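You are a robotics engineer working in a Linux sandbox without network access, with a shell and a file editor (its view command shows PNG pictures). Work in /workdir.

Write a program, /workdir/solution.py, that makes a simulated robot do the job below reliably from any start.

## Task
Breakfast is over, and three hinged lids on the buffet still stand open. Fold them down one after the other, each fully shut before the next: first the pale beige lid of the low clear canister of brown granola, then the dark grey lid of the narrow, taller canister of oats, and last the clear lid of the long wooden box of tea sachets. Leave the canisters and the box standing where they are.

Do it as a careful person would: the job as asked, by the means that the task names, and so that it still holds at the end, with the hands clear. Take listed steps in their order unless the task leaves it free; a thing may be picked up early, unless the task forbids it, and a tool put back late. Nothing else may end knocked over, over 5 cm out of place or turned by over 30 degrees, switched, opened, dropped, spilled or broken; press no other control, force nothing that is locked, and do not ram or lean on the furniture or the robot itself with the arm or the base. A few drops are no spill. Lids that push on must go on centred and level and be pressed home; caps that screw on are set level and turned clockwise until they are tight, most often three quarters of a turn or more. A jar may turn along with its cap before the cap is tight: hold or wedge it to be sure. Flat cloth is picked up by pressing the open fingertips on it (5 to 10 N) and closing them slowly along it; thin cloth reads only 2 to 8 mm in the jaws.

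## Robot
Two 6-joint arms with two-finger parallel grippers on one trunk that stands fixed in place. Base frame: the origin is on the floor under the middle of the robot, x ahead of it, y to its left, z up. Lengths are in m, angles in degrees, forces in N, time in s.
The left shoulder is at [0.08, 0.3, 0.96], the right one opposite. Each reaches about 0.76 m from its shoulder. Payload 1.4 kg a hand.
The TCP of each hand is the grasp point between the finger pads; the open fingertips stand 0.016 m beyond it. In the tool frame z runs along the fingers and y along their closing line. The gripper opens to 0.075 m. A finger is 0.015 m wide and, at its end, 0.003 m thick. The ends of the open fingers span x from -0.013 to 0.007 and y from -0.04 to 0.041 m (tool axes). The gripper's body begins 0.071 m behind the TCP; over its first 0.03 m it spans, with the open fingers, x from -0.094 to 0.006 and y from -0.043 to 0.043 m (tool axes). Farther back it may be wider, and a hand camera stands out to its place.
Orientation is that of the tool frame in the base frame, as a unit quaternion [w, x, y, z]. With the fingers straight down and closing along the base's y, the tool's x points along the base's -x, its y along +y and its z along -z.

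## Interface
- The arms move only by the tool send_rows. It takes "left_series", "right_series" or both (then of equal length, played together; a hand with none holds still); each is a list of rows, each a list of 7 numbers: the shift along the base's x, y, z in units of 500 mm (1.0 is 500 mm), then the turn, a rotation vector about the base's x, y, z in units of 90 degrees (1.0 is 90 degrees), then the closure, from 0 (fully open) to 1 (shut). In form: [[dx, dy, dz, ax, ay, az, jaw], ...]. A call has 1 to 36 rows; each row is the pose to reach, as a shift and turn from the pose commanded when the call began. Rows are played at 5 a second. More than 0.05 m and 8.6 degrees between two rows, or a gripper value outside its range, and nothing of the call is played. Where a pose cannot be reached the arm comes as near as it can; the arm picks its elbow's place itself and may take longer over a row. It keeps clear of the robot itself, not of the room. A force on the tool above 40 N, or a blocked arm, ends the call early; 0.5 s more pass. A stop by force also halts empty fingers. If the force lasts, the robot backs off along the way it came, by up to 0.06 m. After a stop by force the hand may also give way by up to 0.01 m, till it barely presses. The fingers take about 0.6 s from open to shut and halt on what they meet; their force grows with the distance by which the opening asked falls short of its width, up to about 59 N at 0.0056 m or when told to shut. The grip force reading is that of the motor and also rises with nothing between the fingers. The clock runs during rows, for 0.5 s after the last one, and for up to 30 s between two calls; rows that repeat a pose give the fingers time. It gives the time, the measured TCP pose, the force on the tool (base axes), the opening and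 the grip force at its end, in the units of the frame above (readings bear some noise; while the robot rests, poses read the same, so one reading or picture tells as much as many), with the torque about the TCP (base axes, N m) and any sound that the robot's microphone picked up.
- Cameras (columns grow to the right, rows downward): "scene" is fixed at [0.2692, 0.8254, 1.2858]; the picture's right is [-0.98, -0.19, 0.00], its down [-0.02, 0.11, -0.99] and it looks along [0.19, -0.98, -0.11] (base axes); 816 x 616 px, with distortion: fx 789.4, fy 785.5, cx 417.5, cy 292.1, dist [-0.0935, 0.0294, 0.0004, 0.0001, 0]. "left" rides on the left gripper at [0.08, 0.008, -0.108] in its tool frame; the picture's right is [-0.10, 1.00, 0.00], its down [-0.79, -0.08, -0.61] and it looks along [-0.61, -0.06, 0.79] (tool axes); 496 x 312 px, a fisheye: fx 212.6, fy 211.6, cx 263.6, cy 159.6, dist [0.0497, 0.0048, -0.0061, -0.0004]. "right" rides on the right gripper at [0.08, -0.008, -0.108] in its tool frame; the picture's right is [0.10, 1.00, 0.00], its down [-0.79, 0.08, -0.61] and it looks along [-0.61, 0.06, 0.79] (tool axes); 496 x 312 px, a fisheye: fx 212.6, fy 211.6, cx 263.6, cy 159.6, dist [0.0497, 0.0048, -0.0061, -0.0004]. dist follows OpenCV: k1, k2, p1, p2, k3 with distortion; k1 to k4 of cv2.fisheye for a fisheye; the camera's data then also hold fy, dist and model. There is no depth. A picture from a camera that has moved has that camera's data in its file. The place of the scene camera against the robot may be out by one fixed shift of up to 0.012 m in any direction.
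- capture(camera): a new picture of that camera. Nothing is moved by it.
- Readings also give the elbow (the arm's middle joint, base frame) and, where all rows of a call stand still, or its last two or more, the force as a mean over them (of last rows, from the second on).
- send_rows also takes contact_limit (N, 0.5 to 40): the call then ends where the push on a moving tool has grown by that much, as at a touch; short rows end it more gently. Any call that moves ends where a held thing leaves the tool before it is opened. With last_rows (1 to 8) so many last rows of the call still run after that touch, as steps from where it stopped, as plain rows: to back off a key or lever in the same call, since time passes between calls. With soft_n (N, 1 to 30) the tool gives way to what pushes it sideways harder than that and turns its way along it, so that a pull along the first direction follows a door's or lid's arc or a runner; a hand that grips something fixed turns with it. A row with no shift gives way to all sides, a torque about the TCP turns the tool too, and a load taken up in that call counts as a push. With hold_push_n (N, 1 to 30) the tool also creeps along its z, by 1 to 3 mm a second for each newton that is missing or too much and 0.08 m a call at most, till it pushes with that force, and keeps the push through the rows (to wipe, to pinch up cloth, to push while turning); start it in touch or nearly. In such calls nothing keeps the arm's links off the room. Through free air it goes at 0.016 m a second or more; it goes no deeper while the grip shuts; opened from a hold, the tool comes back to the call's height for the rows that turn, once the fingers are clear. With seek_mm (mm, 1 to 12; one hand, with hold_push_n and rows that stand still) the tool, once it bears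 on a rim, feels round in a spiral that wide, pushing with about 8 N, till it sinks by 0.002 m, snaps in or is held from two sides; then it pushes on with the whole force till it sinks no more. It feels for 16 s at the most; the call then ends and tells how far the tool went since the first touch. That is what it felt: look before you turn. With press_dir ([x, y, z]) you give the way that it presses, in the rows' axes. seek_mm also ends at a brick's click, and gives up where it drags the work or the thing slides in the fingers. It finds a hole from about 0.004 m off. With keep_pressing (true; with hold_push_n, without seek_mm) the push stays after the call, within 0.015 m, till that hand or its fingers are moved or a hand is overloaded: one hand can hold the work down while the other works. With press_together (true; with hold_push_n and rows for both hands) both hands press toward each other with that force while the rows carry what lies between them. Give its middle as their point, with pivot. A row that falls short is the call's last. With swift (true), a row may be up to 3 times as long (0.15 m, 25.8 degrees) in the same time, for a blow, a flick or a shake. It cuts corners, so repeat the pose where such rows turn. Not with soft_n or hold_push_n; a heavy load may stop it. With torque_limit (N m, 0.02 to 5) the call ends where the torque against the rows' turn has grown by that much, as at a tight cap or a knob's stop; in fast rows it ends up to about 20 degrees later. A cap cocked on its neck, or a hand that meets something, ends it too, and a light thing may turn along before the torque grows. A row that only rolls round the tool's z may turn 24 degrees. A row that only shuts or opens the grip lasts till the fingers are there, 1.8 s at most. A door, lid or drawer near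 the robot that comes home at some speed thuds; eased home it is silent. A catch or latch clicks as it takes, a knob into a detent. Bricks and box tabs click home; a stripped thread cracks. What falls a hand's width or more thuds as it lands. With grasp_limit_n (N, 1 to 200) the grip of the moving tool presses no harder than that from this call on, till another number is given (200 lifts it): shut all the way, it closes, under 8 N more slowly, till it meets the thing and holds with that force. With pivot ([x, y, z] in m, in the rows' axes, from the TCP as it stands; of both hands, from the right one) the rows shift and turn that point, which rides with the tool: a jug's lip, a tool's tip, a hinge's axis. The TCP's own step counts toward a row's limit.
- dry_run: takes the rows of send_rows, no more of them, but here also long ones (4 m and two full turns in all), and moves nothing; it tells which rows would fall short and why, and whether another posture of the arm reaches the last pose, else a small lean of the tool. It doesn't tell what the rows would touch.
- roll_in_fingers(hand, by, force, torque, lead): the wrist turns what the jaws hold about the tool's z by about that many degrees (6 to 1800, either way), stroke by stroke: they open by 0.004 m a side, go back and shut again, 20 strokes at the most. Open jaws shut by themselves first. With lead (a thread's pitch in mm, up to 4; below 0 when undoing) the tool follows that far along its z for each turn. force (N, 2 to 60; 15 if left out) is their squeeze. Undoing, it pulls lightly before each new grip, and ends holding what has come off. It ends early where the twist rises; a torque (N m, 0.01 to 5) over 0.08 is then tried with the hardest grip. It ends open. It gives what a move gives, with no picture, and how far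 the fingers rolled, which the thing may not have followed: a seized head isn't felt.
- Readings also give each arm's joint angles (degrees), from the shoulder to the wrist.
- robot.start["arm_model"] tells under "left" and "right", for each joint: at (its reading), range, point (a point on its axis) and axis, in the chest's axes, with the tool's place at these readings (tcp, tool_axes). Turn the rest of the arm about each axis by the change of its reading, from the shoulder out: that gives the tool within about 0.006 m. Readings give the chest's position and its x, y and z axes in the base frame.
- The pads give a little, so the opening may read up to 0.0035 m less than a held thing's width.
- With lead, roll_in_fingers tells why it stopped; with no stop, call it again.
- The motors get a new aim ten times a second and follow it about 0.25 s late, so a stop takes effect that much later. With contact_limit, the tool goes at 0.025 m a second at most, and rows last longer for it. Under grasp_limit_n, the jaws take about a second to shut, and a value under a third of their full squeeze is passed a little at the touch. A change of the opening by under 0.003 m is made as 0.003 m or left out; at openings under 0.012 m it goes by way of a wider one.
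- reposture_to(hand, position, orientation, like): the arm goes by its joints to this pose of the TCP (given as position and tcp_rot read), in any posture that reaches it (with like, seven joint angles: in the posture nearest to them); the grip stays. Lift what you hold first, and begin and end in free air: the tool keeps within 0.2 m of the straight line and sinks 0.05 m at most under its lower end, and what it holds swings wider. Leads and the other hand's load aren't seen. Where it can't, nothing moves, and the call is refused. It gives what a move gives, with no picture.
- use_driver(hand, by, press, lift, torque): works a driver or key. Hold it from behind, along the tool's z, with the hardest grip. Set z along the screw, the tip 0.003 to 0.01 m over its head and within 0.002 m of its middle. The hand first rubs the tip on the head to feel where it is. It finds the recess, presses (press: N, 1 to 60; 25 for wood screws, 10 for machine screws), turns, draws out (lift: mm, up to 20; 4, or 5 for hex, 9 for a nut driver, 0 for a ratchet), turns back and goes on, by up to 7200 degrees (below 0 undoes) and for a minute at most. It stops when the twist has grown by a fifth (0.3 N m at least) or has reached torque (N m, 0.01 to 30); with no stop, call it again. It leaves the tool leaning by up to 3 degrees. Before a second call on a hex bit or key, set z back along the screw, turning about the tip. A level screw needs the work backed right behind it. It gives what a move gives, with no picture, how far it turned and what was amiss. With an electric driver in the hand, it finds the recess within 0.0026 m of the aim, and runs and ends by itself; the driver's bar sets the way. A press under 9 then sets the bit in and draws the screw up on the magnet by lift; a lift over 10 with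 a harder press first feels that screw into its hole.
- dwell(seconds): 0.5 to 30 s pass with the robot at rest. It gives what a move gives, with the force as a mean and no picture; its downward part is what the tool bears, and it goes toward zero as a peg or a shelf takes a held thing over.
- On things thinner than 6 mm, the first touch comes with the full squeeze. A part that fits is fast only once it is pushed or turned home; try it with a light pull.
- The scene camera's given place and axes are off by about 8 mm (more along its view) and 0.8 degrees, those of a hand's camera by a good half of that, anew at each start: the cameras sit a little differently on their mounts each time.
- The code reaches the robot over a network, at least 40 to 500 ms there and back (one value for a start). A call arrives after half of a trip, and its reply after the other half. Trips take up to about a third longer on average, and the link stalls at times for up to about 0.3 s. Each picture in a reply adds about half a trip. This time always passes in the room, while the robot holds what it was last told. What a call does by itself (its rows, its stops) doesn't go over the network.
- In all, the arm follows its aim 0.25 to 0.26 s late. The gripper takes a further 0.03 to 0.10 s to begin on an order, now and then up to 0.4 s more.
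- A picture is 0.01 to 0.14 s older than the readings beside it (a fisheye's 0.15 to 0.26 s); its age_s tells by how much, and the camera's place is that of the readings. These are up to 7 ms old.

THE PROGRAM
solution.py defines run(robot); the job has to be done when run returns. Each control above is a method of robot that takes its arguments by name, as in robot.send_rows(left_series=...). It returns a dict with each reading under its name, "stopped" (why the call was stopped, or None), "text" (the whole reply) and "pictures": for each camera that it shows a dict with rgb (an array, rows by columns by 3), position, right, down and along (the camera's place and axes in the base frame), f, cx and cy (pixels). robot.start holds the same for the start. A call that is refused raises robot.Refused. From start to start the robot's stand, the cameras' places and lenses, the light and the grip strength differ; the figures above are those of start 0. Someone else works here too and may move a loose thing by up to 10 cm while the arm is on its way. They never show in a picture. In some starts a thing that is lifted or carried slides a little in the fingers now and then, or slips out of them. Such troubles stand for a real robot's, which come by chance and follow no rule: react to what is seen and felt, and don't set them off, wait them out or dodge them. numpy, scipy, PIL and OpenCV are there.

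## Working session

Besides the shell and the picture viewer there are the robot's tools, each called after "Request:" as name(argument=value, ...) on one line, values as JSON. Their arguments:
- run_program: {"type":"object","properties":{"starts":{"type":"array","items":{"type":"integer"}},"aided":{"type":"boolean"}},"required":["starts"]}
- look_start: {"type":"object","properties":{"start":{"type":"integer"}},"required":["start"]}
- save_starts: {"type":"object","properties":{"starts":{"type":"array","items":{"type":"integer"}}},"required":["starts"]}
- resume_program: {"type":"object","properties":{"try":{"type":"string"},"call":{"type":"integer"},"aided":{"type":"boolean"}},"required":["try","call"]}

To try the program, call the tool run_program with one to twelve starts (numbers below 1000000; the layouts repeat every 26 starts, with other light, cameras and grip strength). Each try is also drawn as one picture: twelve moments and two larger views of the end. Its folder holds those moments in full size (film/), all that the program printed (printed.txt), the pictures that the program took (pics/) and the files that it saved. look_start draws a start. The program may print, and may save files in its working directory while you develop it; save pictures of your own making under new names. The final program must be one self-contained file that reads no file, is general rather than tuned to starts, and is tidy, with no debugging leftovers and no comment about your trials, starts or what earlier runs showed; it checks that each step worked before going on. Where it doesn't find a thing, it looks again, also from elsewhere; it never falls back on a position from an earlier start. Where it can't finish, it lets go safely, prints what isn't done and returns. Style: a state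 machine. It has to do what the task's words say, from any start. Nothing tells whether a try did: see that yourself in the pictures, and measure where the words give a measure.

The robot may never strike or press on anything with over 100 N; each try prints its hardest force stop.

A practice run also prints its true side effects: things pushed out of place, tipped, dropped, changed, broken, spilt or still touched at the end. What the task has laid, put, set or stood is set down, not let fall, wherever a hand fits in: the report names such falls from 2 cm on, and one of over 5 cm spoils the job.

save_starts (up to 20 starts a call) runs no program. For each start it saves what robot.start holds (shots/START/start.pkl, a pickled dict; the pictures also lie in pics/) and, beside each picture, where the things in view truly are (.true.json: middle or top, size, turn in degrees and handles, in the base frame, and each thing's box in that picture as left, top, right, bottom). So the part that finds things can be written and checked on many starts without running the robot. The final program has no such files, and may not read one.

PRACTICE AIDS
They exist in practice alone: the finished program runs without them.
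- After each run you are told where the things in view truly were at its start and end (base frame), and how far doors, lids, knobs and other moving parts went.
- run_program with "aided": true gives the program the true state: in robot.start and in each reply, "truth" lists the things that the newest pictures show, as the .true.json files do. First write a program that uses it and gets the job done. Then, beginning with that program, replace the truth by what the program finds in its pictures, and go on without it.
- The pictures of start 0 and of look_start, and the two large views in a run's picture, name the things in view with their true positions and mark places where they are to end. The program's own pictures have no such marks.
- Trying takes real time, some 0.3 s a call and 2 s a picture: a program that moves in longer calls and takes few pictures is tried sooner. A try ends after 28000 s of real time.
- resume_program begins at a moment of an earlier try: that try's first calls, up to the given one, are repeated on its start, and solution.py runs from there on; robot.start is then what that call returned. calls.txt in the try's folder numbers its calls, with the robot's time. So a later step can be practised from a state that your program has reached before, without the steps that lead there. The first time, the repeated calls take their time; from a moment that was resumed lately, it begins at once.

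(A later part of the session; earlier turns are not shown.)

View /workdir/pics/a.png

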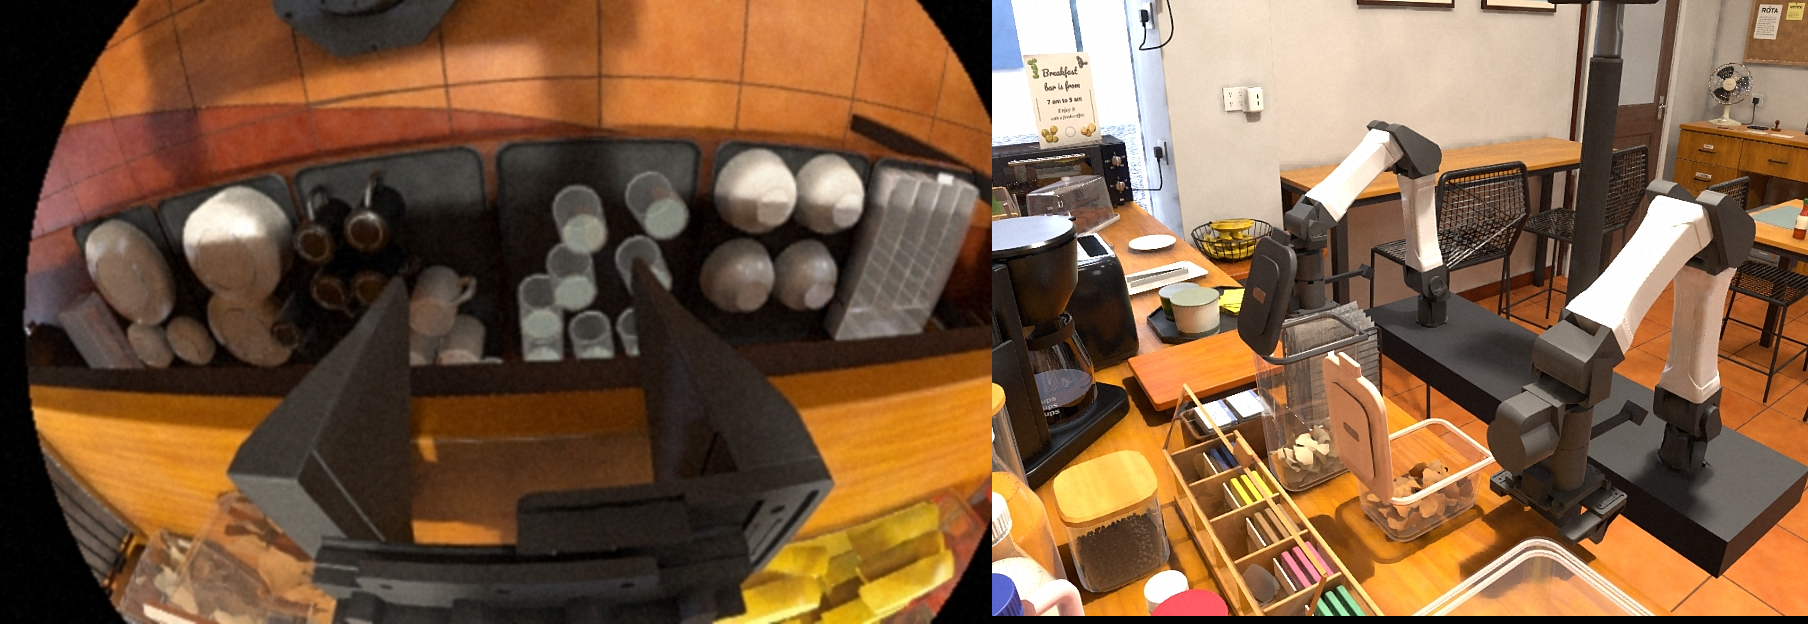

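```bash
cd /workdir; cat > base.py <<'E'
import numpy as np, pickle, cv2
from scipy.spatial.transform import Rotation as Rot
DOWN=np.array([[-1.,0,0],[0,1,0],[0,0,-1]])
def tool(yaw=0,tilt=0,roll=0):
    return Rot.from_euler('z',yaw,degrees=True).as_matrix()@Rot.from_euler('y',-tilt,degrees=True).as_matrix()@DOWN@Rot.from_euler('z',roll,degrees=True).as_matrix()
def quatR(q): return Rot.from_quat([q[1],q[2],q[3],q[0]]).as_matrix()
LOG=[]
def lids(r):
    T=r.get('truth')
    if not T: return ''
    if isinstance(T,dict): T=T.get('things',T)
    o=[]
    for t in T:
        if 'now' in t: o.append(f"{t['name'][:4]}={t['now']}")
        if t['name']=='granola canister': o.append(f"can={t['centre']} {t['yaw']} {t['tilt']}")
    return ' '.join(o)
class Hand:
    def __init__(s,robot,side):
        s.robot=robot;s.side=side;s.r=robot.start
        s.p=np.array(s.r[side+'_position']);s.R=quatR(s.r[side+'_tcp_rot']);s.jaw=0
    def path(s,way,step=.03,ang=6,hold=0,tag='',**kw):
        poses=[];p,R=s.p,s.R
        for (p1,R1) in way:
            p1=np.array(p1,float);rv=Rot.from_matrix(R1@R.T).as_rotvec()
            n=max(1,int(np.ceil(max(np.linalg.norm(p1-p)/step,np.degrees(np.linalg.norm(rv))/ang))))
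            for i in range(1,n+1): poses.append((p+(p1-p)*i/n,Rot.from_rotvec(rv*i/n).as_matrix()@R))
            p,R=p1,R1
        poses+=[poses[-1]]*hold
        while poses:
            ch,poses=poses[:36],poses[36:]
            rows=[[*((a-s.p)/.5),*(Rot.from_matrix(b@s.R.T).as_rotvec()/(np.pi/2)),s.jaw] for a,b in ch]
            r=s.robot.send_rows(**{s.side+'_series':[[float(x) for x in w] for w in rows]},**kw)
            s.r=r;s.p,s.R=ch[-1]
            m=np.array(r[s.side+'_position']);mR=quatR(r[s.side+'_tcp_rot'])
            print(tag,s.side,'t',r['time_s'],'cmd',s.p.round(3),'err',((m-s.p)*1000).round(1),np.degrees(Rot.from_matrix(mR@s.R.T).as_rotvec()).round(1),'F',r[s.side+'_force'],r['stopped'],r.get('sound',''),lids(r))
            if r['stopped']:
                print(r['text']);s.p,s.R=m,mR;break
        return r
    def shot(s,tag):
        r=s.robot.capture(camera=s.side)
        LOG.append((tag,s.side,r,s.r))
        return r
def dump():
    pickle.dump(LOG,open('log.pkl','wb'))
E
cat > e1.py <<'E'
def run(robot):
    L=Hand(robot,'left');Rr=Hand(robot,'right')
    r=L.path([((.28,.3,1.0),tool(0,5,0)),((.28,.25,1.10),tool(-12,25,0))],hold=2)
    print(r['text']);print(r.keys(),r['pictures'].keys());print(r.get('truth'))
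    r=L.shot('v1');print(r['text'],r.keys())
    for i,(p,o) in enumerate([((.33,.2,1.2),(-20,45,0)),((.40,.2,1.25),(-20,52,0)),((.40,.3,1.22),(-20,45,-90)),((.36,.3,1.15),(-25,35,-90)),((.36,.42,1.2),(-45,45,0))]):
        L.path([(p,tool(*o))],hold=2);L.shot(f'v{i+2}')
    Rr.path([((.28,-.3,1.0),tool(0,5,0)),((.28,-.25,1.15),tool(25,38,0))],hold=2);Rr.shot('r1')
    for i,(p,o) in enumerate([((.36,-.15,1.25),(30,52,0)),((.38,-.15,1.25),(25,50,90))]):
        Rr.path([(p,tool(*o))],hold=2);Rr.shot(f'r{i+2}')
    dump()
E
cat base.py e1.py > solution.py
```

```text
(no output)
```

Request:
run_program(starts=[2], aided=true)

```text
start 2: the program ran to its end; ended at 26 s after 18 calls; force stops 0; side effects: none; picture: runs/004_start2/film.png
truly, at the start (base frame, m): granola canister lid middle [0.545, 0.13, 1.051], turned to 95.0 degrees (shut 0.0, open 150.0); oats canister lid middle [0.575, -0.01, 1.165], turned to 70.0 degrees (shut 0.0, open 150.0); tea box lid middle [0.692, 0.125, 1.022], turned to 65.0 degrees (shut 0.0, open 100.0); napkin wad middle [0.434, -0.144, 0.983], turned -90.0 degrees; napkin holder middle [0.434, -0.118, 0.97], turned -90.0 degrees; granola canister middle [0.46, 0.13, 0.938], turned -90.0 degrees; pineapple slice middle [0.509, 0.406, 0.913], turned -93.0 degrees; napkin wad middle [0.434, -0.127, 0.98], turned -90.0 degrees; pineapple slice middle [0.514, 0.396, 0.932], turned 95.0 degrees; napkin wad middle [0.434, -0.109, 0.977], turned -90.0 degrees; serving board middle [0.553, -0.309, 0.92], turned -90.0 degrees; napkin wad middle [0.434, -0.092, 0.974], turned -90.0 degrees; cheese slice middle [0.399, -0.541, 0.924], turned 40.0 degrees; cheese slice middle [0.397, -0.543, 0.915], turned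 -38.0 degrees; cheese slice middle [0.41, -0.546, 0.912], turned -64.0 degrees; cheese slice middle [0.411, -0.55, 0.921], turned 14.0 degrees
truly, at the end (base frame, m): granola canister lid middle [0.545, 0.13, 1.051], turned to 95.0 degrees (shut 0.0, open 150.0); oats canister lid middle [0.575, -0.01, 1.165], turned to 70.0 degrees (shut 0.0, open 150.0); tea box lid middle [0.692, 0.125, 1.022], turned to 65.0 degrees (shut 0.0, open 100.0); napkin wad middle [0.434, -0.144, 0.983], turned -90.0 degrees; napkin wad middle [0.434, -0.127, 0.98], turned -90.0 degrees; napkin wad middle [0.434, -0.109, 0.977], turned -90.0 degrees; napkin wad middle [0.434, -0.092, 0.974], turned -90.0 degrees; pineapple slice middle [0.514, 0.396, 0.932], turned 95.0 degrees; napkin holder middle [0.434, -0.118, 0.97], turned -90.0 degrees; pineapple slice middle [0.503, 0.496, 0.951], turned -89.0 degrees; pineapple slice middle [0.561, 0.393, 0.951], turned -90.0 degrees; pineapple slice middle [0.509, 0.406, 0.913], turned -93.0 degrees; oats canister middle [0.53, -0.01, 1.001], turned -90.0 degrees; pineapple slice middle [0.568, 0.394, 0.932], turned 98.0 degrees; pineapple slice middle [0.51, 0.508, 0.932], turned -85.0 degrees; pineapple pan lid middle [0.615, 0.455, 1.015], turned -88.0 degrees
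truly, parts that move: granola canister lid turns from 0 (shut) to 150 (open) degrees: 95 at the start, 95 to 95 on the way, 95 at the end; oats canister lid turns from 0 (shut) to 150 (open) degrees: 70 at the start, 70 to 70 on the way, 70 at the end; tea box lid turns from 0 (shut) to 100 (open) degrees: 65 at the start, 65 to 65 on the way, 65 at the end
, 0.977], 'size': [0.016, 0.118, 0.139], 'yaw': -90.0, 'tilt': 0, 'foot_top_z': [0.908, 1.047]}, {'name': 'serving board', 'centre': [0.553, -0.309, 0.92], 'size': [0.168, 0.238, 0.04], 'yaw': -90.0, 'tilt': 0, 'foot_top_z': [0.9, 0.94]}, {'name': 'napkin wad', 'centre': [0.434, -0.092, 0.974], 'size': [0.016, 0.118, 0.133], 'yaw': -90.0, 'tilt': 0, 'foot_top_z': [0.908, 1.041]}, {'name': 'cheese slice', 'centre': [0.399, -0.541, 0.924], 'size': [0.075, 0.075, 0.003], 'yaw': 40.0, 'tilt': 0, 'foot_top_z': [0.923, 0.926]}, {'name': 'cheese slice', 'centre': [0.397, -0.543, 0.915], 'size': [0.075, 0.075, 0.003], 'yaw': -38.0, 'tilt': 0, 'foot_top_z': [0.914, 0.917]}, {'name': 'cheese slice', 'centre': [0.41, -0.546, 0.912], 'size': [0.075, 0.075, 0.003], 'yaw': -64.0, 'tilt': 0, 'foot_top_z': [0.911, 0.914]}, {'name': 'cheese slice', 'centre': [0.411, -0.55, 0.921], 'size': [0.075, 0.075, 0.003], 'yaw': 14.0, 'tilt': 0, 'foot_top_z': [0.92, 0.923]}, {'name': 'granola canister', 'centre': [0.46, 0.13, 0.938], 'size': [0.105, 0.14, 0.075], 'yaw': -90.0, 'tilt': 0, 'foot_top_z': [0.9, 0.975]}, {'name': 'cheese slice', 'centre': [0.399, -0.561, 0.927], 'size': [0.075, 0.075, 0.003], 'yaw': 66.0, 'tilt': 0, 'foot_top_z': [0.926, 0.929]}, {'name': 'cheese slice', 'centre': [0.401, -0.563, 0.918], 'size': [0.075, 0.075, 0.003], 'yaw': -12.0, 'tilt': 0, 'foot_top_z': [0.917, 0.92]}]
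taken dict_keys(['stopped', 'text', 'taken', 'truth', 'pictures'])
 left t 4.9 cmd [0.33 0.2  1.2 ] err [-1.8  2.5 -0.8] [-0.1  0.5  0.2] F [-1.7, 1.4, -3.2] None  gran=95.0 oats=70.0 tea =65.0
 left t 6.7 cmd [0.4  0.2  1.25] err [ 0.7  0.4 -1.4] [-0.  -0.   0.1] F [-1.5, -1.0, -3.2] None  gran=95.0 oats=70.0 tea =65.0
 left t 11.2 cmd [0.4  0.3  1.22] err [ 1.7 -0.7 -2.4] [ 0.4  0.3 -0.5] F [2.7, 0.0, 3.2] None  gran=95.0 oats=70.0 tea =65.0
 left t 13.1 cmd [0.36 0.3  1.15] err [ 1.2 -1.4  2.2] [-0.5  0.3 -0.3] F [2.2, 1.3, 4.0] None  gran=95.0 oats=70.0 tea =65.0
 left t 15.5 cmd [0.36 0.42 1.2 ] err [ -0.5 -74.8 -31.5] [-26.9  24.9  53.8] F [-1.7, -2.6, -4.7] None  gran=95.0 oats=70.0 tea =65.0
 right t 19.0 cmd [ 0.28 -0.25  1.15] err [ 0.8 -2.  -4.7] [-0.2  0.9 -0.7] F [0.9, -1.6, -2.3] None  gran=95.0 oats=70.0 tea =65.0
 right t 21.4 cmd [ 0.36 -0.15  1.25] err [ 0.9 -1.4  2.7] [ 0.1 -0.6 -0.1] F [-2.1, -1.8, -6.3] None  gran=95.0 oats=70.0 tea =65.0
 right t 25.9 cmd [ 0.38 -0.15  1.25] err [ 0.4  1.1 -2.4] [-0.5  0.5  0.5] F [1.9, 0.7, 3.5] None  gran=95.0 oats=70.0 tea =65.0
```

```bash
cd /workdir; ls runs/004_start2 runs/004_start2/pics; cat runs/004_start2/calls.txt | cut -c1-250; head -c 2500 runs/004_start2/printed.txt; cat > mont.py <<'E'
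import pickle,sys,numpy as np,cv2
from PIL import Image
def mont(ims,path,cols=3,sc=1.25,flip=True):
    h,w=ims[0].shape[:2];w2,h2=int(w*sc),int(h*sc)
    M=np.zeros((h2*((len(ims)+cols-1)//cols),w2*cols,3),np.uint8)
    for i,im in enumerate(ims):
        if flip: im=im[::-1,::-1]
        M[i//cols*h2:(i//cols+1)*h2,i%cols*w2:(i%cols+1)*w2]=cv2.resize(np.ascontiguousarray(im),(w2,h2),interpolation=cv2.INTER_CUBIC)
    Image.fromarray(M).save(path)
if __name__=='__main__':
    L=pickle.load(open(sys.argv[1]+'/log.pkl','rb'))
    mont([r['pictures'][s]['rgb'] for t,s,r,_ in L],'pics/a.png')
E
python3 mont.py runs/004_start2
```

```text
runs/004_start2:
calls.txt
film
film.png
log.pkl
pics
printed.txt
solution.py

runs/004_start2/pics:
000_left.json
000_left.png
000_right.json
000_right.png
000_scene.json
000_scene.png
002_left.json
002_left.png
004_left.json
004_left.png
007_left.json
007_left.png
010_left.json
010_left.png
012_left.json
012_left.png
014_left.json
014_left.png
017_right.json
017_right.png
019_right.json
019_right.png
022_right.json
022_right.png
1 2.6 s send_rows
2 2.7 s capture
3 4.9 s send_rows
4 5.0 s capture
5 6.7 s send_rows
6 6.9 s capture
7 11.2 s send_rows
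8 11.3 s capture
9 13.1 s send_rows
10 13.2 s capture
11 15.5 s send_rows
12 15.6 s capture
13 19.0 s send_rows
14 19.1 s capture
15 21.4 s send_rows
16 21.6 s capture
17 25.9 s send_rows
18 26.0 s capture
 left t 2.6 cmd [0.28 0.25 1.1 ] err [ 1.5 -1.2 -2.5] [-0.2  0.6 -0.1] F [1.0, -0.6, -1.6] None  gran=95.0 oats=70.0 tea =65.0 can=[0.46, 0.13, 0.938] -90.0 0
time_s: 2.6
left_position: [0.2815, 0.2488, 1.0975]
left_tcp_rot: [0.21, 0.102, 0.972, -0.025]
left_force: [1.0, -0.6, -1.6]
left_mean force: [0.26, 0.7, -1.86]
left_moment: [-0.03, -0.04, -0.02]
left_grip_width: 0.075
left_grasp_force: 0.0
left_joint angles: [13.0, -16.1, 0.0, 91.2, 80.5, 90.2, 1.0]
left_elbow: [0.0082, 0.312, 1.2139]
right_position: [0.3073, -0.2983, 0.8844]
right_tcp_rot: [0.004, -0.006, 1.0, 0.0]
right_force: [0.2, -0.9, 0.4]
right_mean force: [-0.32, -0.14, 0.22]
right_moment: [0.01, 0.03, -0.02]
right_grip_width: 0.075
right_grasp_force: 0.1
right_joint angles: [0.4, 7.9, 0.0, 118.3, 53.3, 90.0, -0.3]
right_elbow: [0.1161, -0.2999, 1.2211]
left joints allow a turn about the tool's z of: [130.0, -130.0]
chest position: [-0.0, -0.0001, 0.96]
chest axes: [[1.0, 0.0, 0.0], [0.0, 1.0, 0.0], [0.0, 0.0, 1.0]]
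dict_keys(['stopped', 'text', 'time_s', 'left_position', 'left_tcp_rot', 'left_force', 'left_mean force', 'left_moment', 'left_grip_width', 'left_grasp_force', 'left_joint angles', 'left_elbow', 'right_position', 'right_tcp_rot', 'right_force', 'right_mean force', 'right_moment', 'right_grip_width', 'right_grasp_force', 'right_joint angles', 'right_elbow', "left joints allow a turn about the tool's z of", 'chest position', 'chest axes', 'truth', 'pictures']) dict_keys([])
[{'name': 'granola canister lid', 'centre': [0.545, 0.13, 1.051], 'handles': [[0.551, 0.13, 1.13]], 'moves': 'turns', 'axis': [0.0, 1.0, 0.0], 'pivot': [0.533, 0.13, 0.976], 'now': 95.0, 'shut_open': [0.0, 150.0]}, {'name': 'oats canister lid', 'centre': [0.575, -0.01, 1.165], 'handles': [[0.552, -0.01, 1.231]], 'moves': 'turns', 'axis': [0.0, 1.0, 0.0], 'pivot': [0.593, -0.01, 1.102], 'now': 70.0, 'shut_open': [0.0, 150.0]}, {'name': 'tea box lid', 'centre': [0.692, 0.125, 1.022], 'handles': [[0.67, 0.125, 1.07]], 'moves': 'turns', 'axis': [0.02, 1.0, 0.0], 'pivot': [0.711, 0.124, 0.979], 'now': 65.0, 'shut_open': [0.0, 100.0]}, {'name': 'napkin wad', 'centre': [0.434, -0.144, 0.983], 'size': [0.016, 0.118, 0.151], 'yaw': -90.0, 'tilt': 0, 'foot_top_z': [0.908, 1.059]}, {'name': 'napkin holder', 'centre': [0.434, -0.118, 0.97], 'size': [0.08, 0.13, 0.14], 'yaw': -90.0, 'tilt': 0, 'foot_top_z': [0.9, 1.04]}, {'name': 'napkin wad', 'centre': [0.434, -0.127, 0.98], 'size': [0.016, 0.118, 0.145], 'yaw': -90.0, 'til
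```

View /workdir/pics/a.png

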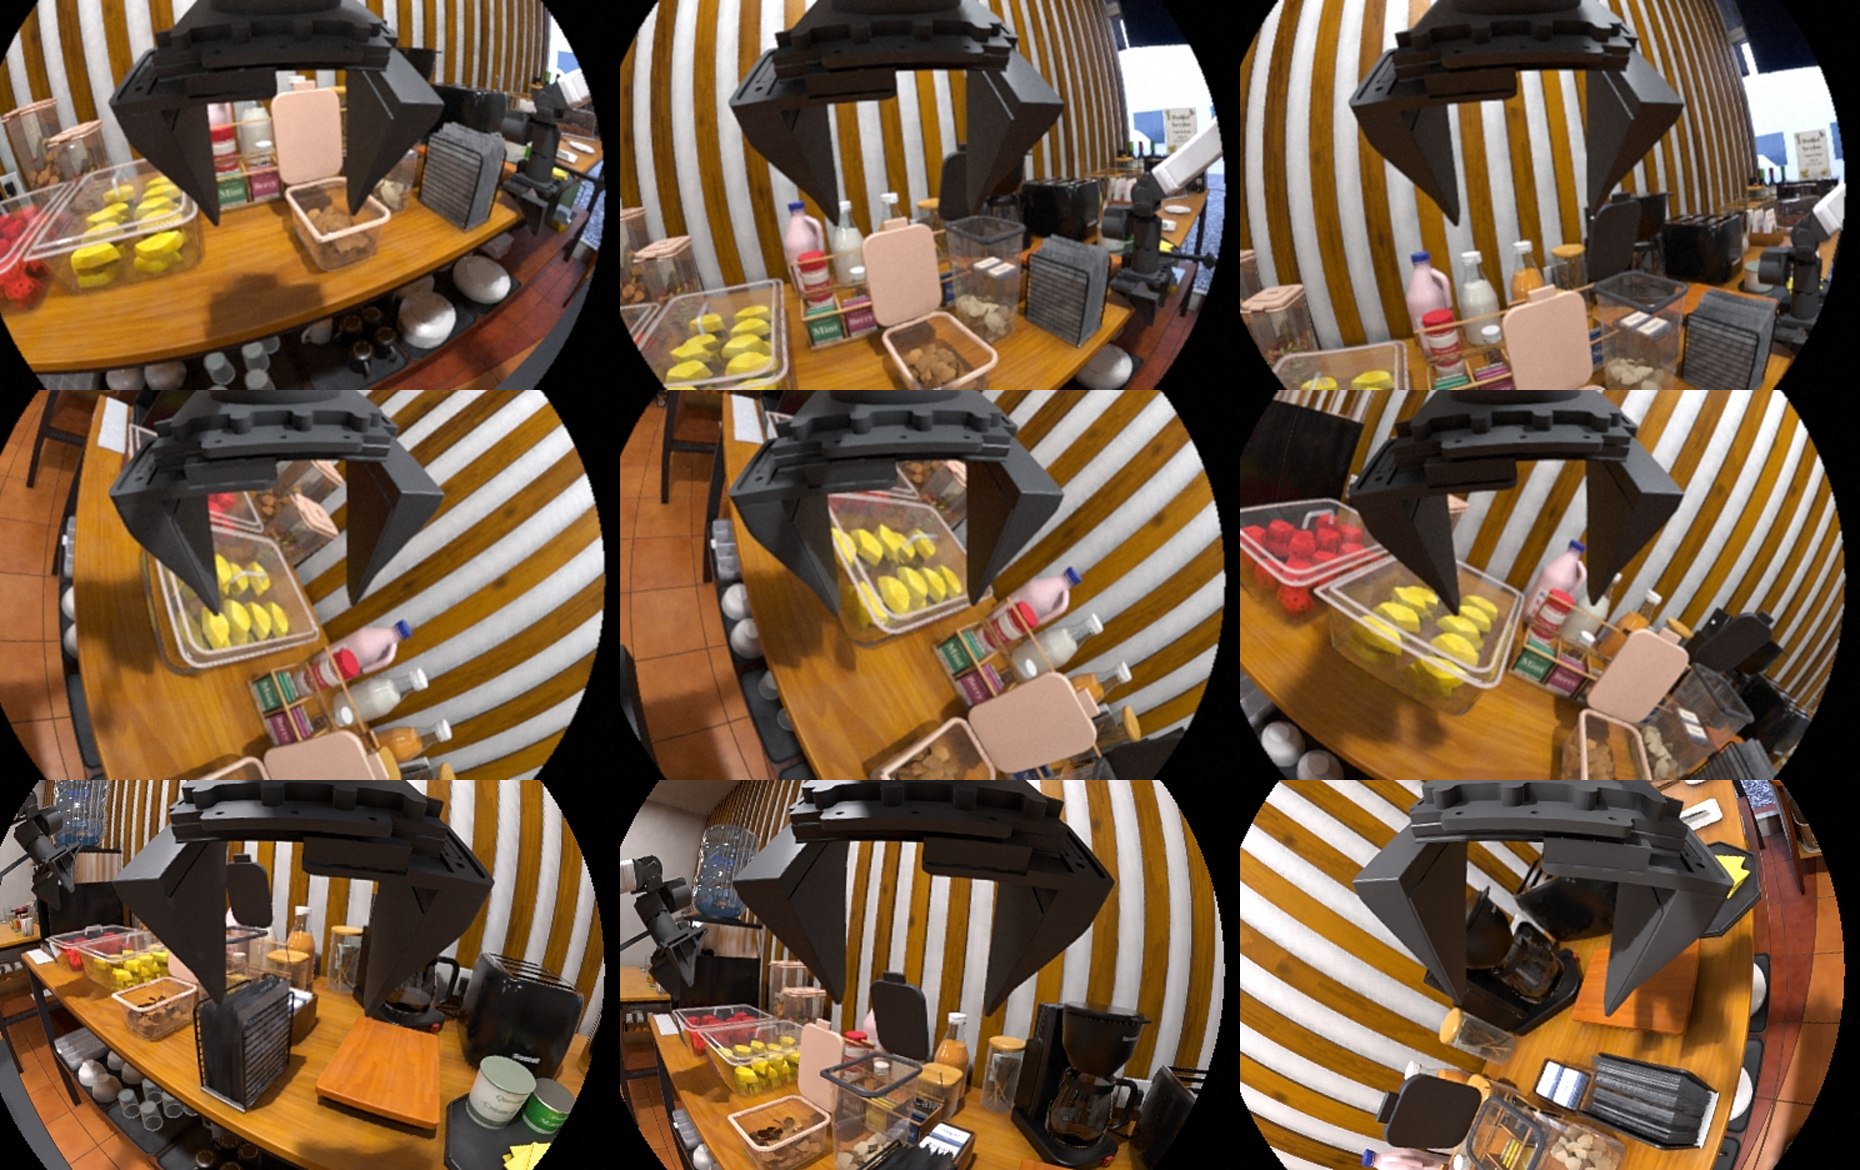

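```bash
cd /workdir; cat > t2.py <<'E'
import pickle,numpy as np
L=pickle.load(open('runs/004_start2/log.pkl','rb'))
T={}
for tag,s,r,m in L:
    for t in r['truth']:
        if 'slice' in t['name'] or 'wad' in t['name'] or 'melon' in t['name']: continue
        T[t['name']]=t
for t in T.values(): print(t)
print(L[1][2]['text']); print({k:v for k,v in L[1][2]['pictures']['left'].items() if k!='rgb'})
print([ (t['name'],t.get('box')) for t in L[1][2]['truth']])
print(L[5][3]['text'])
E
python3 t2.py; cat runs/004_start2/pics/004_left.json; ls runs/004_start2/film
```

```text
{'name': 'granola canister lid', 'centre': [0.545, 0.13, 1.051], 'handles': [[0.551, 0.13, 1.13]], 'moves': 'turns', 'axis': [0.0, 1.0, 0.0], 'pivot': [0.533, 0.13, 0.976], 'now': 95.0, 'shut_open': [0.0, 150.0]}
{'name': 'oats canister lid', 'centre': [0.575, -0.01, 1.165], 'handles': [[0.552, -0.01, 1.231]], 'moves': 'turns', 'axis': [0.0, 1.0, 0.0], 'pivot': [0.593, -0.01, 1.102], 'now': 70.0, 'shut_open': [0.0, 150.0]}
{'name': 'tea box lid', 'centre': [0.692, 0.125, 1.022], 'handles': [[0.67, 0.125, 1.07]], 'moves': 'turns', 'axis': [0.02, 1.0, 0.0], 'pivot': [0.711, 0.124, 0.979], 'now': 65.0, 'shut_open': [0.0, 100.0]}
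{'name': 'napkin holder', 'centre': [0.434, -0.118, 0.97], 'size': [0.08, 0.13, 0.14], 'yaw': -90.0, 'tilt': 0, 'foot_top_z': [0.9, 1.04]}
{'name': 'serving board', 'centre': [0.553, -0.309, 0.92], 'size': [0.168, 0.238, 0.04], 'yaw': -90.0, 'tilt': 0, 'foot_top_z': [0.9, 0.94]}
{'name': 'granola canister', 'centre': [0.46, 0.13, 0.938], 'size': [0.105, 0.14, 0.075], 'yaw': -90.0, 'tilt': 0, 'foot_top_z': [0.9, 0.975]}
{'name': 'pineapple pan lid', 'centre': [0.615, 0.455, 1.015], 'size': [0.254, 0.314, 0.04], 'yaw': -88.0, 'tilt': 0, 'foot_top_z': [0.995, 1.035]}
{'name': 'oats canister', 'centre': [0.53, -0.01, 1.001], 'size': [0.085, 0.12, 0.201], 'yaw': -90.0, 'tilt': 0, 'foot_top_z': [0.9, 1.101]}
taken
{'position': array([0.2056, 0.2553, 1.2196]), 'right': array([0.4024, 0.9134, 0.0617]), 'down': array([ 0.1008, -0.1112,  0.9886]), 'along': array([ 0.9099, -0.3916, -0.1369]), 'f': 212.6, 'cx': 263.6, 'cy': 159.6, 'fy': 211.6, 'dist': array([ 0.0497,  0.0048, -0.0061, -0.0004]), 'model': 'fisheye', 'age_s': 0.219}
[('granola canister lid', None), ('oats canister lid', None), ('tea box lid', None), ('napkin wad', None), ('napkin holder', None), ('napkin wad', None), ('napkin wad', None), ('serving board', None), ('napkin wad', None), ('cheese slice', None), ('cheese slice', None), ('cheese slice', None), ('cheese slice', None), ('cheese slice', None), ('cheese slice', None), ('cheese slice', None)]
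time_s: 15.5
left_position: [0.3595, 0.3452, 1.1685]
left_tcp_rot: [0.266, -0.19, 0.917, -0.229]
left_force: [-1.7, -2.6, -4.7]
left_moment: [0.06, -0.02, 0.06]
left_grip_width: 0.075
left_grasp_force: 0.2
left_joint angles: [-26.5, 3.0, 0.0, 63.1, 87.5, 57.1, 4.8]
left_elbow: [0.0899, 0.3151, 1.2241]
left hand out of reach, approached as far as the arm can: row 8 (row 8: joint 4 at its end (1 is at the shoulder); short by 0.008 m and 6.0 degrees)
right_position: [0.3073, -0.2983, 0.8844]
right_tcp_rot: [0.004, -0.006, 1.0, 0.0]
right_force: [-0.1, -0.1, 0.4]
right_moment: [-0.02, -0.01, 0.01]
right_grip_width: 0.075
right_grasp_force: 0.1
right_joint angles: [0.4, 7.9, 0.0, 118.3, 53.3, 90.0, -0.3]
right_elbow: [0.1161, -0.2999, 1.2211]
left joints allow a turn about the tool's z of: [130.0, -120.0]
chest position: [-0.0, -0.0001, 0.96]
chest axes: [[1.0, 0.0, 0.0], [0.0, 1.0, 0.0], [0.0, 0.0, 1.0]]
{"position": [0.2056, 0.2553, 1.2196], "right": [0.4024, 0.9134, 0.0617], "down": [0.1008, -0.1112, 0.9886], "along": [0.9099, -0.3916, -0.1369], "f": 212.6, "cx": 263.6, "cy": 159.6, "fy": 211.6, "dist": [0.0497, 0.0048, -0.0061, -0.0004], "model": "fisheye", "age_s": 0.219}00_0s.png
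01_0s.png
02_5s.png
03_5s.png
04_11s.png
05_11s.png
06_19s.png
07_19s.png
08_26s.png
09_26s.png
10_26s.png
11_26s.png
```

View /workdir/runs/004_start2/film.png

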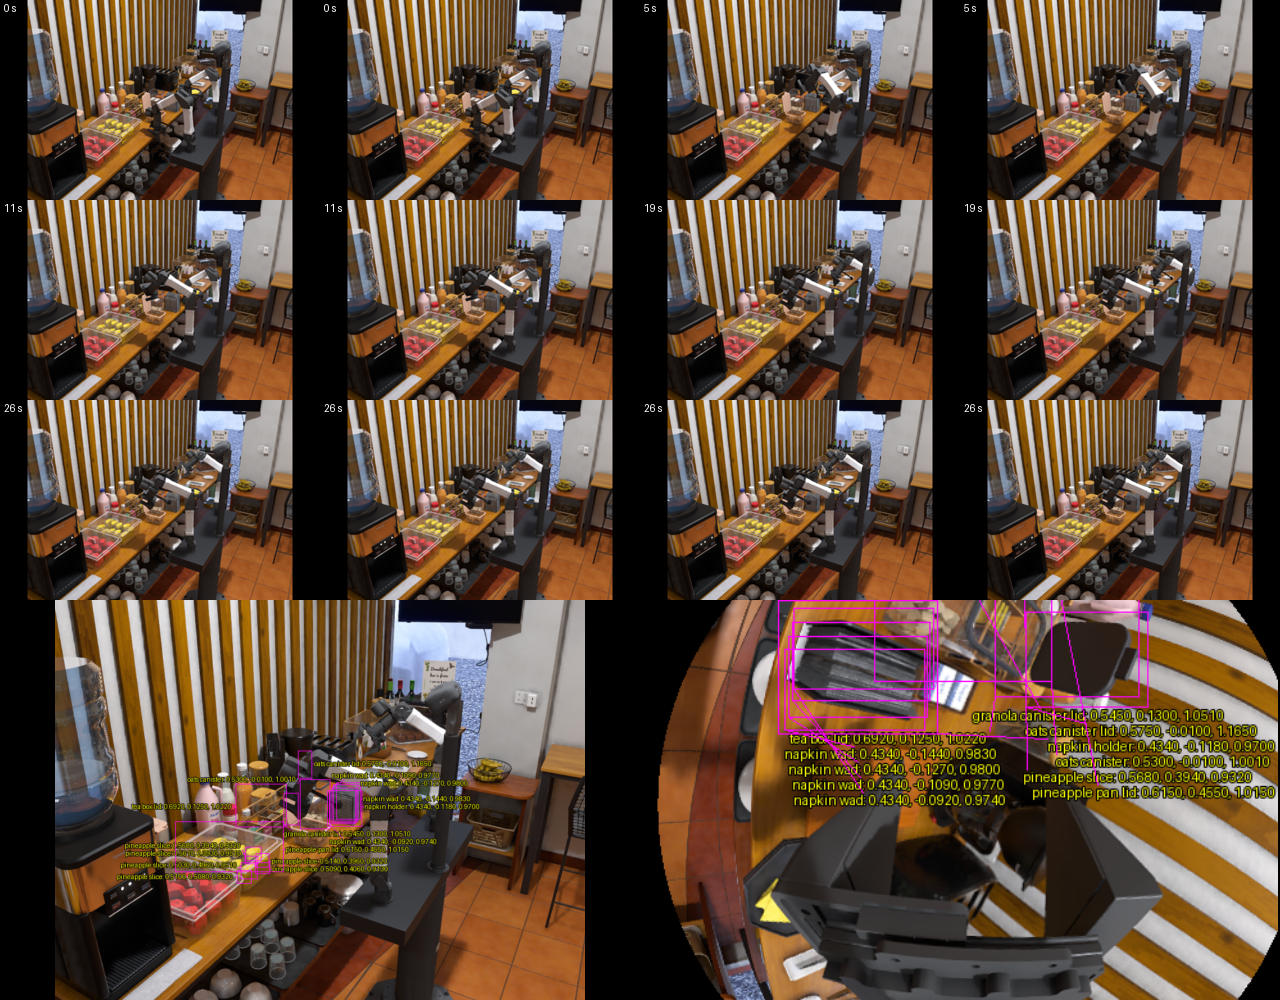

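```bash
cd /workdir; cat > e2.py <<'E'
def find(r,n):
    for t in r['truth']:
        if t['name']==n: return t
def tcp(tip,R): return np.array(tip)-R[:,2]*0.016
def arc(P,r,a,dy=0): a=np.radians(a);return np.array(P)+[-r*np.cos(a),dy,r*np.sin(a)]
def run(robot):
    L=Hand(robot,'left')
    L.jaw=1
    L.path([((.28,.3,1.0),tool(0,5,0)),((.28,.25,1.10),tool(-12,25,0)),((.36,.22,1.18),tool(-15,45,0))],hold=2)
    P=find(robot.start,'granola canister lid')['pivot']
    R=tool(-18,58,0)
    L.path([(tcp(arc(P,.20,108),R),R)],hold=2);L.shot('a');robot.capture(camera='scene')
    R=tool(-18,48,0)
    L.path([(tcp(arc(P,.125,115),R),R)],hold=2);L.shot('a');robot.capture(camera='scene')
    for a in [108,102,95,85,75,60,45,30,20,14,10,7,4,2,0,-2,-4]:
        R=tool(-18,np.interp(a,[0,110],[22,48]),0)
        r=L.path([(tcp(arc(P,.125,a),R),R)],step=.01,hold=2,tag=f'a={a}')
        print('     ',r['left_mean force'],[l for l in r['text'].split('\n') if 'sound' in l.lower() or 'hear' in l.lower()])
        if a in(85,45,14,-4): L.shot('a');robot.capture(camera='scene')
    L.path([(tcp(arc(P,.125,40),R),R)],hold=2);L.shot('a');robot.capture(camera='scene')
    dump()
E
cat base.py e2.py > solution.py
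```

```text
(no output)
```

Request:
run_program(starts=[16], aided=true)

```text
start 16: the program ran to its end; ended at 44 s after 35 calls; force stops 0; side effects: none; picture: runs/005_start16/film.png
truly, at the start (base frame, m): granola canister lid middle [0.545, 0.13, 1.051], turned to 95.0 degrees (shut 0.0, open 150.0); oats canister lid middle [0.575, -0.01, 1.165], turned to 70.0 degrees (shut 0.0, open 150.0); tea box lid middle [0.692, 0.125, 1.022], turned to 65.0 degrees (shut 0.0, open 100.0); napkin wad middle [0.434, -0.144, 0.983], turned -90.0 degrees; napkin holder middle [0.434, -0.118, 0.97], turned -90.0 degrees; granola canister middle [0.46, 0.13, 0.938], turned -90.0 degrees; pineapple slice middle [0.509, 0.406, 0.913], turned -93.0 degrees; napkin wad middle [0.434, -0.127, 0.98], turned -90.0 degrees; pineapple slice middle [0.514, 0.396, 0.932], turned 95.0 degrees; napkin wad middle [0.434, -0.109, 0.977], turned -90.0 degrees; serving board middle [0.553, -0.309, 0.92], turned -90.0 degrees; napkin wad middle [0.434, -0.092, 0.974], turned -90.0 degrees; cheese slice middle [0.399, -0.541, 0.924], turned 40.0 degrees; cheese slice middle [0.397, -0.543, 0.915], turned -38.0 degrees; cheese slice middle [0.41, -0.546, 0.912], turned -64.0 degrees; cheese slice middle [0.411, -0.55, 0.921], turned 14.0 degrees
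truly, at the end (base frame, m): granola canister lid middle [0.458, 0.13, 0.981], turned to -0.0 degrees (shut 0.0, open 150.0); oats canister lid middle [0.575, -0.01, 1.165], turned to 70.0 degrees (shut 0.0, open 150.0); tea box lid middle [0.692, 0.125, 1.022], turned to 65.0 degrees (shut 0.0, open 100.0); granola canister middle [0.46, 0.13, 0.938], turned -90.0 degrees; oats canister middle [0.53, -0.01, 1.001], turned -90.0 degrees; napkin wad middle [0.434, -0.144, 0.983], turned -90.0 degrees; napkin holder middle [0.434, -0.118, 0.97], turned -90.0 degrees; napkin wad middle [0.434, -0.127, 0.98], turned -90.0 degrees; napkin wad middle [0.434, -0.092, 0.974], turned -90.0 degrees; tea sachet middle [0.632, 0.126, 0.936], turned -91.0 degrees; napkin wad middle [0.434, -0.109, 0.977], turned -90.0 degrees; serving board middle [0.553, -0.309, 0.92], turned -90.0 degrees; tea sachet middle [0.633, 0.194, 0.936], turned -91.0 degrees; tea sachet middle [0.631, 0.058, 0.936], turned -91.0 degrees; tea sachet middle [0.644, 0.125, 0.936], turned -91.0 degrees; cheese slice middle [0.399, -0.541, 0.924], turned 40.0 degrees
truly, parts that move: granola canister lid turns from 0 (shut) to 150 (open) degrees: 95 at the start, -0 to 95.9 on the way, -0 at the end; oats canister lid turns from 0 (shut) to 150 (open) degrees: 70 at the start, 70 to 70 on the way, 70 at the end; tea box lid turns from 0 (shut) to 100 (open) degrees: 65 at the start, 65 to 65 on the way, 65 at the end

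a=60 left t 21.1 cmd [0.462 0.133 1.097] err [ 3.4  0.3 -3. ] [ 0.2 -0.1 -0.3] F [4.4, -0.7, 3.7] None  gran=51.8 oats=70.0 tea =65.0 can=[0.46, 0.13, 0.938] -90.0 0
      [6.54, -2.04, 4.83] []
a=45 left t 23.2 cmd [0.436 0.133 1.078] err [ 2.7 -0.6 -3.3] [ 0.4  0.1 -0.4] F [1.4, -0.5, 1.3] None  gran=36.2 oats=70.0 tea =65.0 can=[0.46, 0.13, 0.938] -90.0 0
      [2.93, -0.84, 1.43] []
a=30 left t 26.1 cmd [0.417 0.132 1.052] err [ 0.6 -0.5 -3.5] [ 0.6  0.4 -0.4] F [4.1, -1.2, 2.7] None  gran=20.8 oats=70.0 tea =65.0 can=[0.46, 0.13, 0.938] -90.0 0
      [5.58, -2.2, 3.55] []
a=20 left t 27.9 cmd [0.409 0.132 1.033] err [ 1.5  0.5 -0.5] [ 0.2  0.2 -0.3] F [1.9, -2.0, 1.1] None  gran=12.8 oats=70.0 tea =65.0 can=[0.46, 0.13, 0.938] -90.0 0
      [4.27, -1.87, 3.19] []
a=14 left t 29.5 cmd [0.405 0.132 1.021] err [1.2 1.1 2. ] [ 0.1 -0.1  0.1] F [2.6, -0.7, 2.4] None  gran=8.2 oats=70.0 tea =65.0 can=[0.46, 0.13, 0.938] -90.0 0
      [3.07, -0.89, 2.84] []
a=10 left t 31.9 cmd [0.404 0.132 1.012] err [0.5 0.6 2.7] [ 0.  -0.1 -0.1] F [0.3, -0.1, 0.9] None  gran=2.5 oats=70.0 tea =65.0 can=[0.46, 0.13, 0.938] -90.0 0
      [0.92, -0.02, 1.19] []
a=7 left t 33.2 cmd [0.403 0.132 1.006] err [-0.   0.4  2.8] [-0.  -0.4 -0.2] F [1.2, -0.3, 2.0] None  gran=2.2 oats=70.0 tea =65.0 can=[0.46, 0.13, 0.938] -90.0 0
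      [1.54, -0.31, 2.01] []
a=4 left t 34.6 cmd [0.402 0.132 0.999] err [0.3 0.3 8.2] [-0.1 -1.1 -0.1] F [2.1, 0.2, 4.9] None  gran=1.8 oats=70.0 tea =65.0 can=[0.46, 0.13, 0.938] -90.0 0
      [1.56, 0.28, 4.81] []
a=2 left t 36.0 cmd [0.402 0.132 0.995] err [ 0.5  1.  11.8] [-0.4 -1.4 -0.1] F [0.5, -1.2, 4.9] None  gran=1.5 oats=70.0 tea =65.0 can=[0.46, 0.13, 0.938] -90.0 0
      [0.96, -0.02, 5.11] []
a=0 left t 37.4 cmd [0.402 0.132 0.991] err [ 0.5  1.  13.3] [-0.4 -1.7 -0.1] F [-0.5, -0.8, 4.0] None  gran=0.2 oats=70.0 tea =65.0 can=[0.46, 0.13, 0.938] -90.0 0
      [-0.33, -0.26, 4.94] ['heard: click']
a=-2 left t 38.8 cmd [0.402 0.132 0.986] err [ 0.4  1.1 16.6] [-0.5 -1.8 -0.1] F [0.9, -1.5, 9.3] None  gran=-0.0 oats=70.0 tea =65.0 can=[0.46, 0.13, 0.938] -90.0 0
      [2.09, -0.96, 9.38] []
a=-4 left t 40.2 cmd [0.403 0.132 0.982] err [ 0.1  1.1 20.8] [-0.6 -2.1 -0.1] F [0.1, -0.9, 11.2] None  gran=-0.0 oats=70.0 tea =65.0 can=[0.46, 0.13, 0.938] -90.0 0
      [1.32, -0.59, 10.89] []
 left t 43.1 cmd [0.432 0.132 1.071] err [-0.8  1.1  0.4] [ 0.1 -0.2  0.2] F [-4.9, 0.6, -3.1] None  gran=-0.0 oats=70.0 tea =65.0 can=[0.46, 0.13, 0.938] -90.0 0
```

```bash
cd /workdir; head -18 runs/005_start16/printed.txt | cut -c1-200; grep -h -B3 -A3 heard runs/005_start16/printed.txt | head -0; cat > sm.py <<'E'
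import sys,glob,numpy as np
from PIL import Image
from mont import mont
d=sys.argv[1];cam=sys.argv[2]
fs=sorted(glob.glob(f'{d}/pics/*_{cam}.png'))
if len(sys.argv)>3: fs=eval('fs['+sys.argv[3]+']')
print([f[-14:] for f in fs])
mont([np.array(Image.open(f).convert('RGB')) for f in fs],'pics/a.png',cols=3,sc=.7 if cam=='scene' else 1.1,flip=cam!='scene')
E
python3 sm.py runs/005_start16 scene 2:8
```

```text
 left t 3.5 cmd [0.36 0.22 1.18] err [-1.9  1.8 -3.4] [0.1 0.5 0.5] F [-1.9, 1.4, -3.8] None  gran=95.0 oats=70.0 tea =65.0
 left t 6.3 cmd [0.582 0.134 1.175] err [1.1 1.4 4.2] [-0.3 -0.5  0.4] F [-2.4, 1.8, -2.5] None  gran=95.0 oats=70.0 tea =65.0
 left t 9.0 cmd [0.575 0.134 1.1  ] err [11.5  0.7 24.6] [-1.3 -5.1  0.5] F [3.2, -0.8, 6.2] None  gran=95.9 oats=70.0 tea =65.0
a=108 left t 11.5 cmd [0.56  0.134 1.106] err [14.1  1.1 20.2] [-1.2 -4.8  0.2] F [4.4, -0.2, 5.0] None  gran=91.9 oats=70.0 tea =65.0
      [5.48, -0.85, 5.28] []
a=102 left t 13.1 cmd [0.548 0.134 1.109] err [11.2  0.5 13.6] [-0.8 -3.4  0.4] F [3.8, -0.3, 4.5] None  gran=85.6 oats=70.0 tea =65.0 can=[0.46, 0.13, 0.938] -90.0 0
      [3.99, -0.26, 4.2] []
a=95 left t 14.7 cmd [0.533 0.133 1.112] err [8.3 1.2 8.4] [-0.6 -2.7  0.3] F [5.1, -1.3, 4.9] None  gran=79.5 oats=70.0 tea =65.0 can=[0.46, 0.13, 0.938] -90.0 0
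      [6.52, -1.71, 6.04] []
a=85 left t 16.5 cmd [0.512 0.133 1.112] err [ 4.  -0.5  0.4] [-0.1 -0.8 -0.1] F [3.5, -1.2, 3.1] None  gran=70.3 oats=70.0 tea =65.0 can=[0.46, 0.13, 0.938] -90.0 0
      [3.86, -0.92, 2.49] []
a=75 left t 19.2 cmd [0.491 0.133 1.109] err [ 3.9 -0.1 -5.7] [ 0.3  0.5 -0.3] F [4.1, -1.3, 2.0] None  gran=62.4 oats=70.0 tea =65.0 can=[0.46, 0.13, 0.938] -90.0 0
      [4.38, -1.3, 1.79] []
a=60 left t 21.1 cmd [0.462 0.133 1.097] err [ 3.4  0.3 -3. ] [ 0.2 -0.1 -0.3] F [4.4, -0.7, 3.7] None  gran=51.8 oats=70.0 tea =65.0 can=[0.46, 0.13, 0.938] -90.0 0
      [6.54, -2.04, 4.83] []
a=45 left t 23.2 cmd [0.436 0.133 1.078] err [ 2.7 -0.6 -3.3] [ 0.4  0.1 -0.4] F [1.4, -0.5, 1.3] None  gran=36.2 oats=70.0 tea =65.0 can=[0.46, 0.13, 0.938] -90.0 0
      [2.93, -0.84, 1.43] []
a=30 left t 26.1 cmd [0.417 0.132 1.052] err [ 0.6 -0.5 -3.5] [ 0.6  0.4 -0.4] F [4.1, -1.2, 2.7] None  gran=20.8 oats=70.0 tea =65.0 can=[0.46, 0.13, 0.938] -90.0 0
['/008_scene.png', '/015_scene.png', '/021_scene.png', '/027_scene.png', '/037_scene.png', '/040_scene.png']
```

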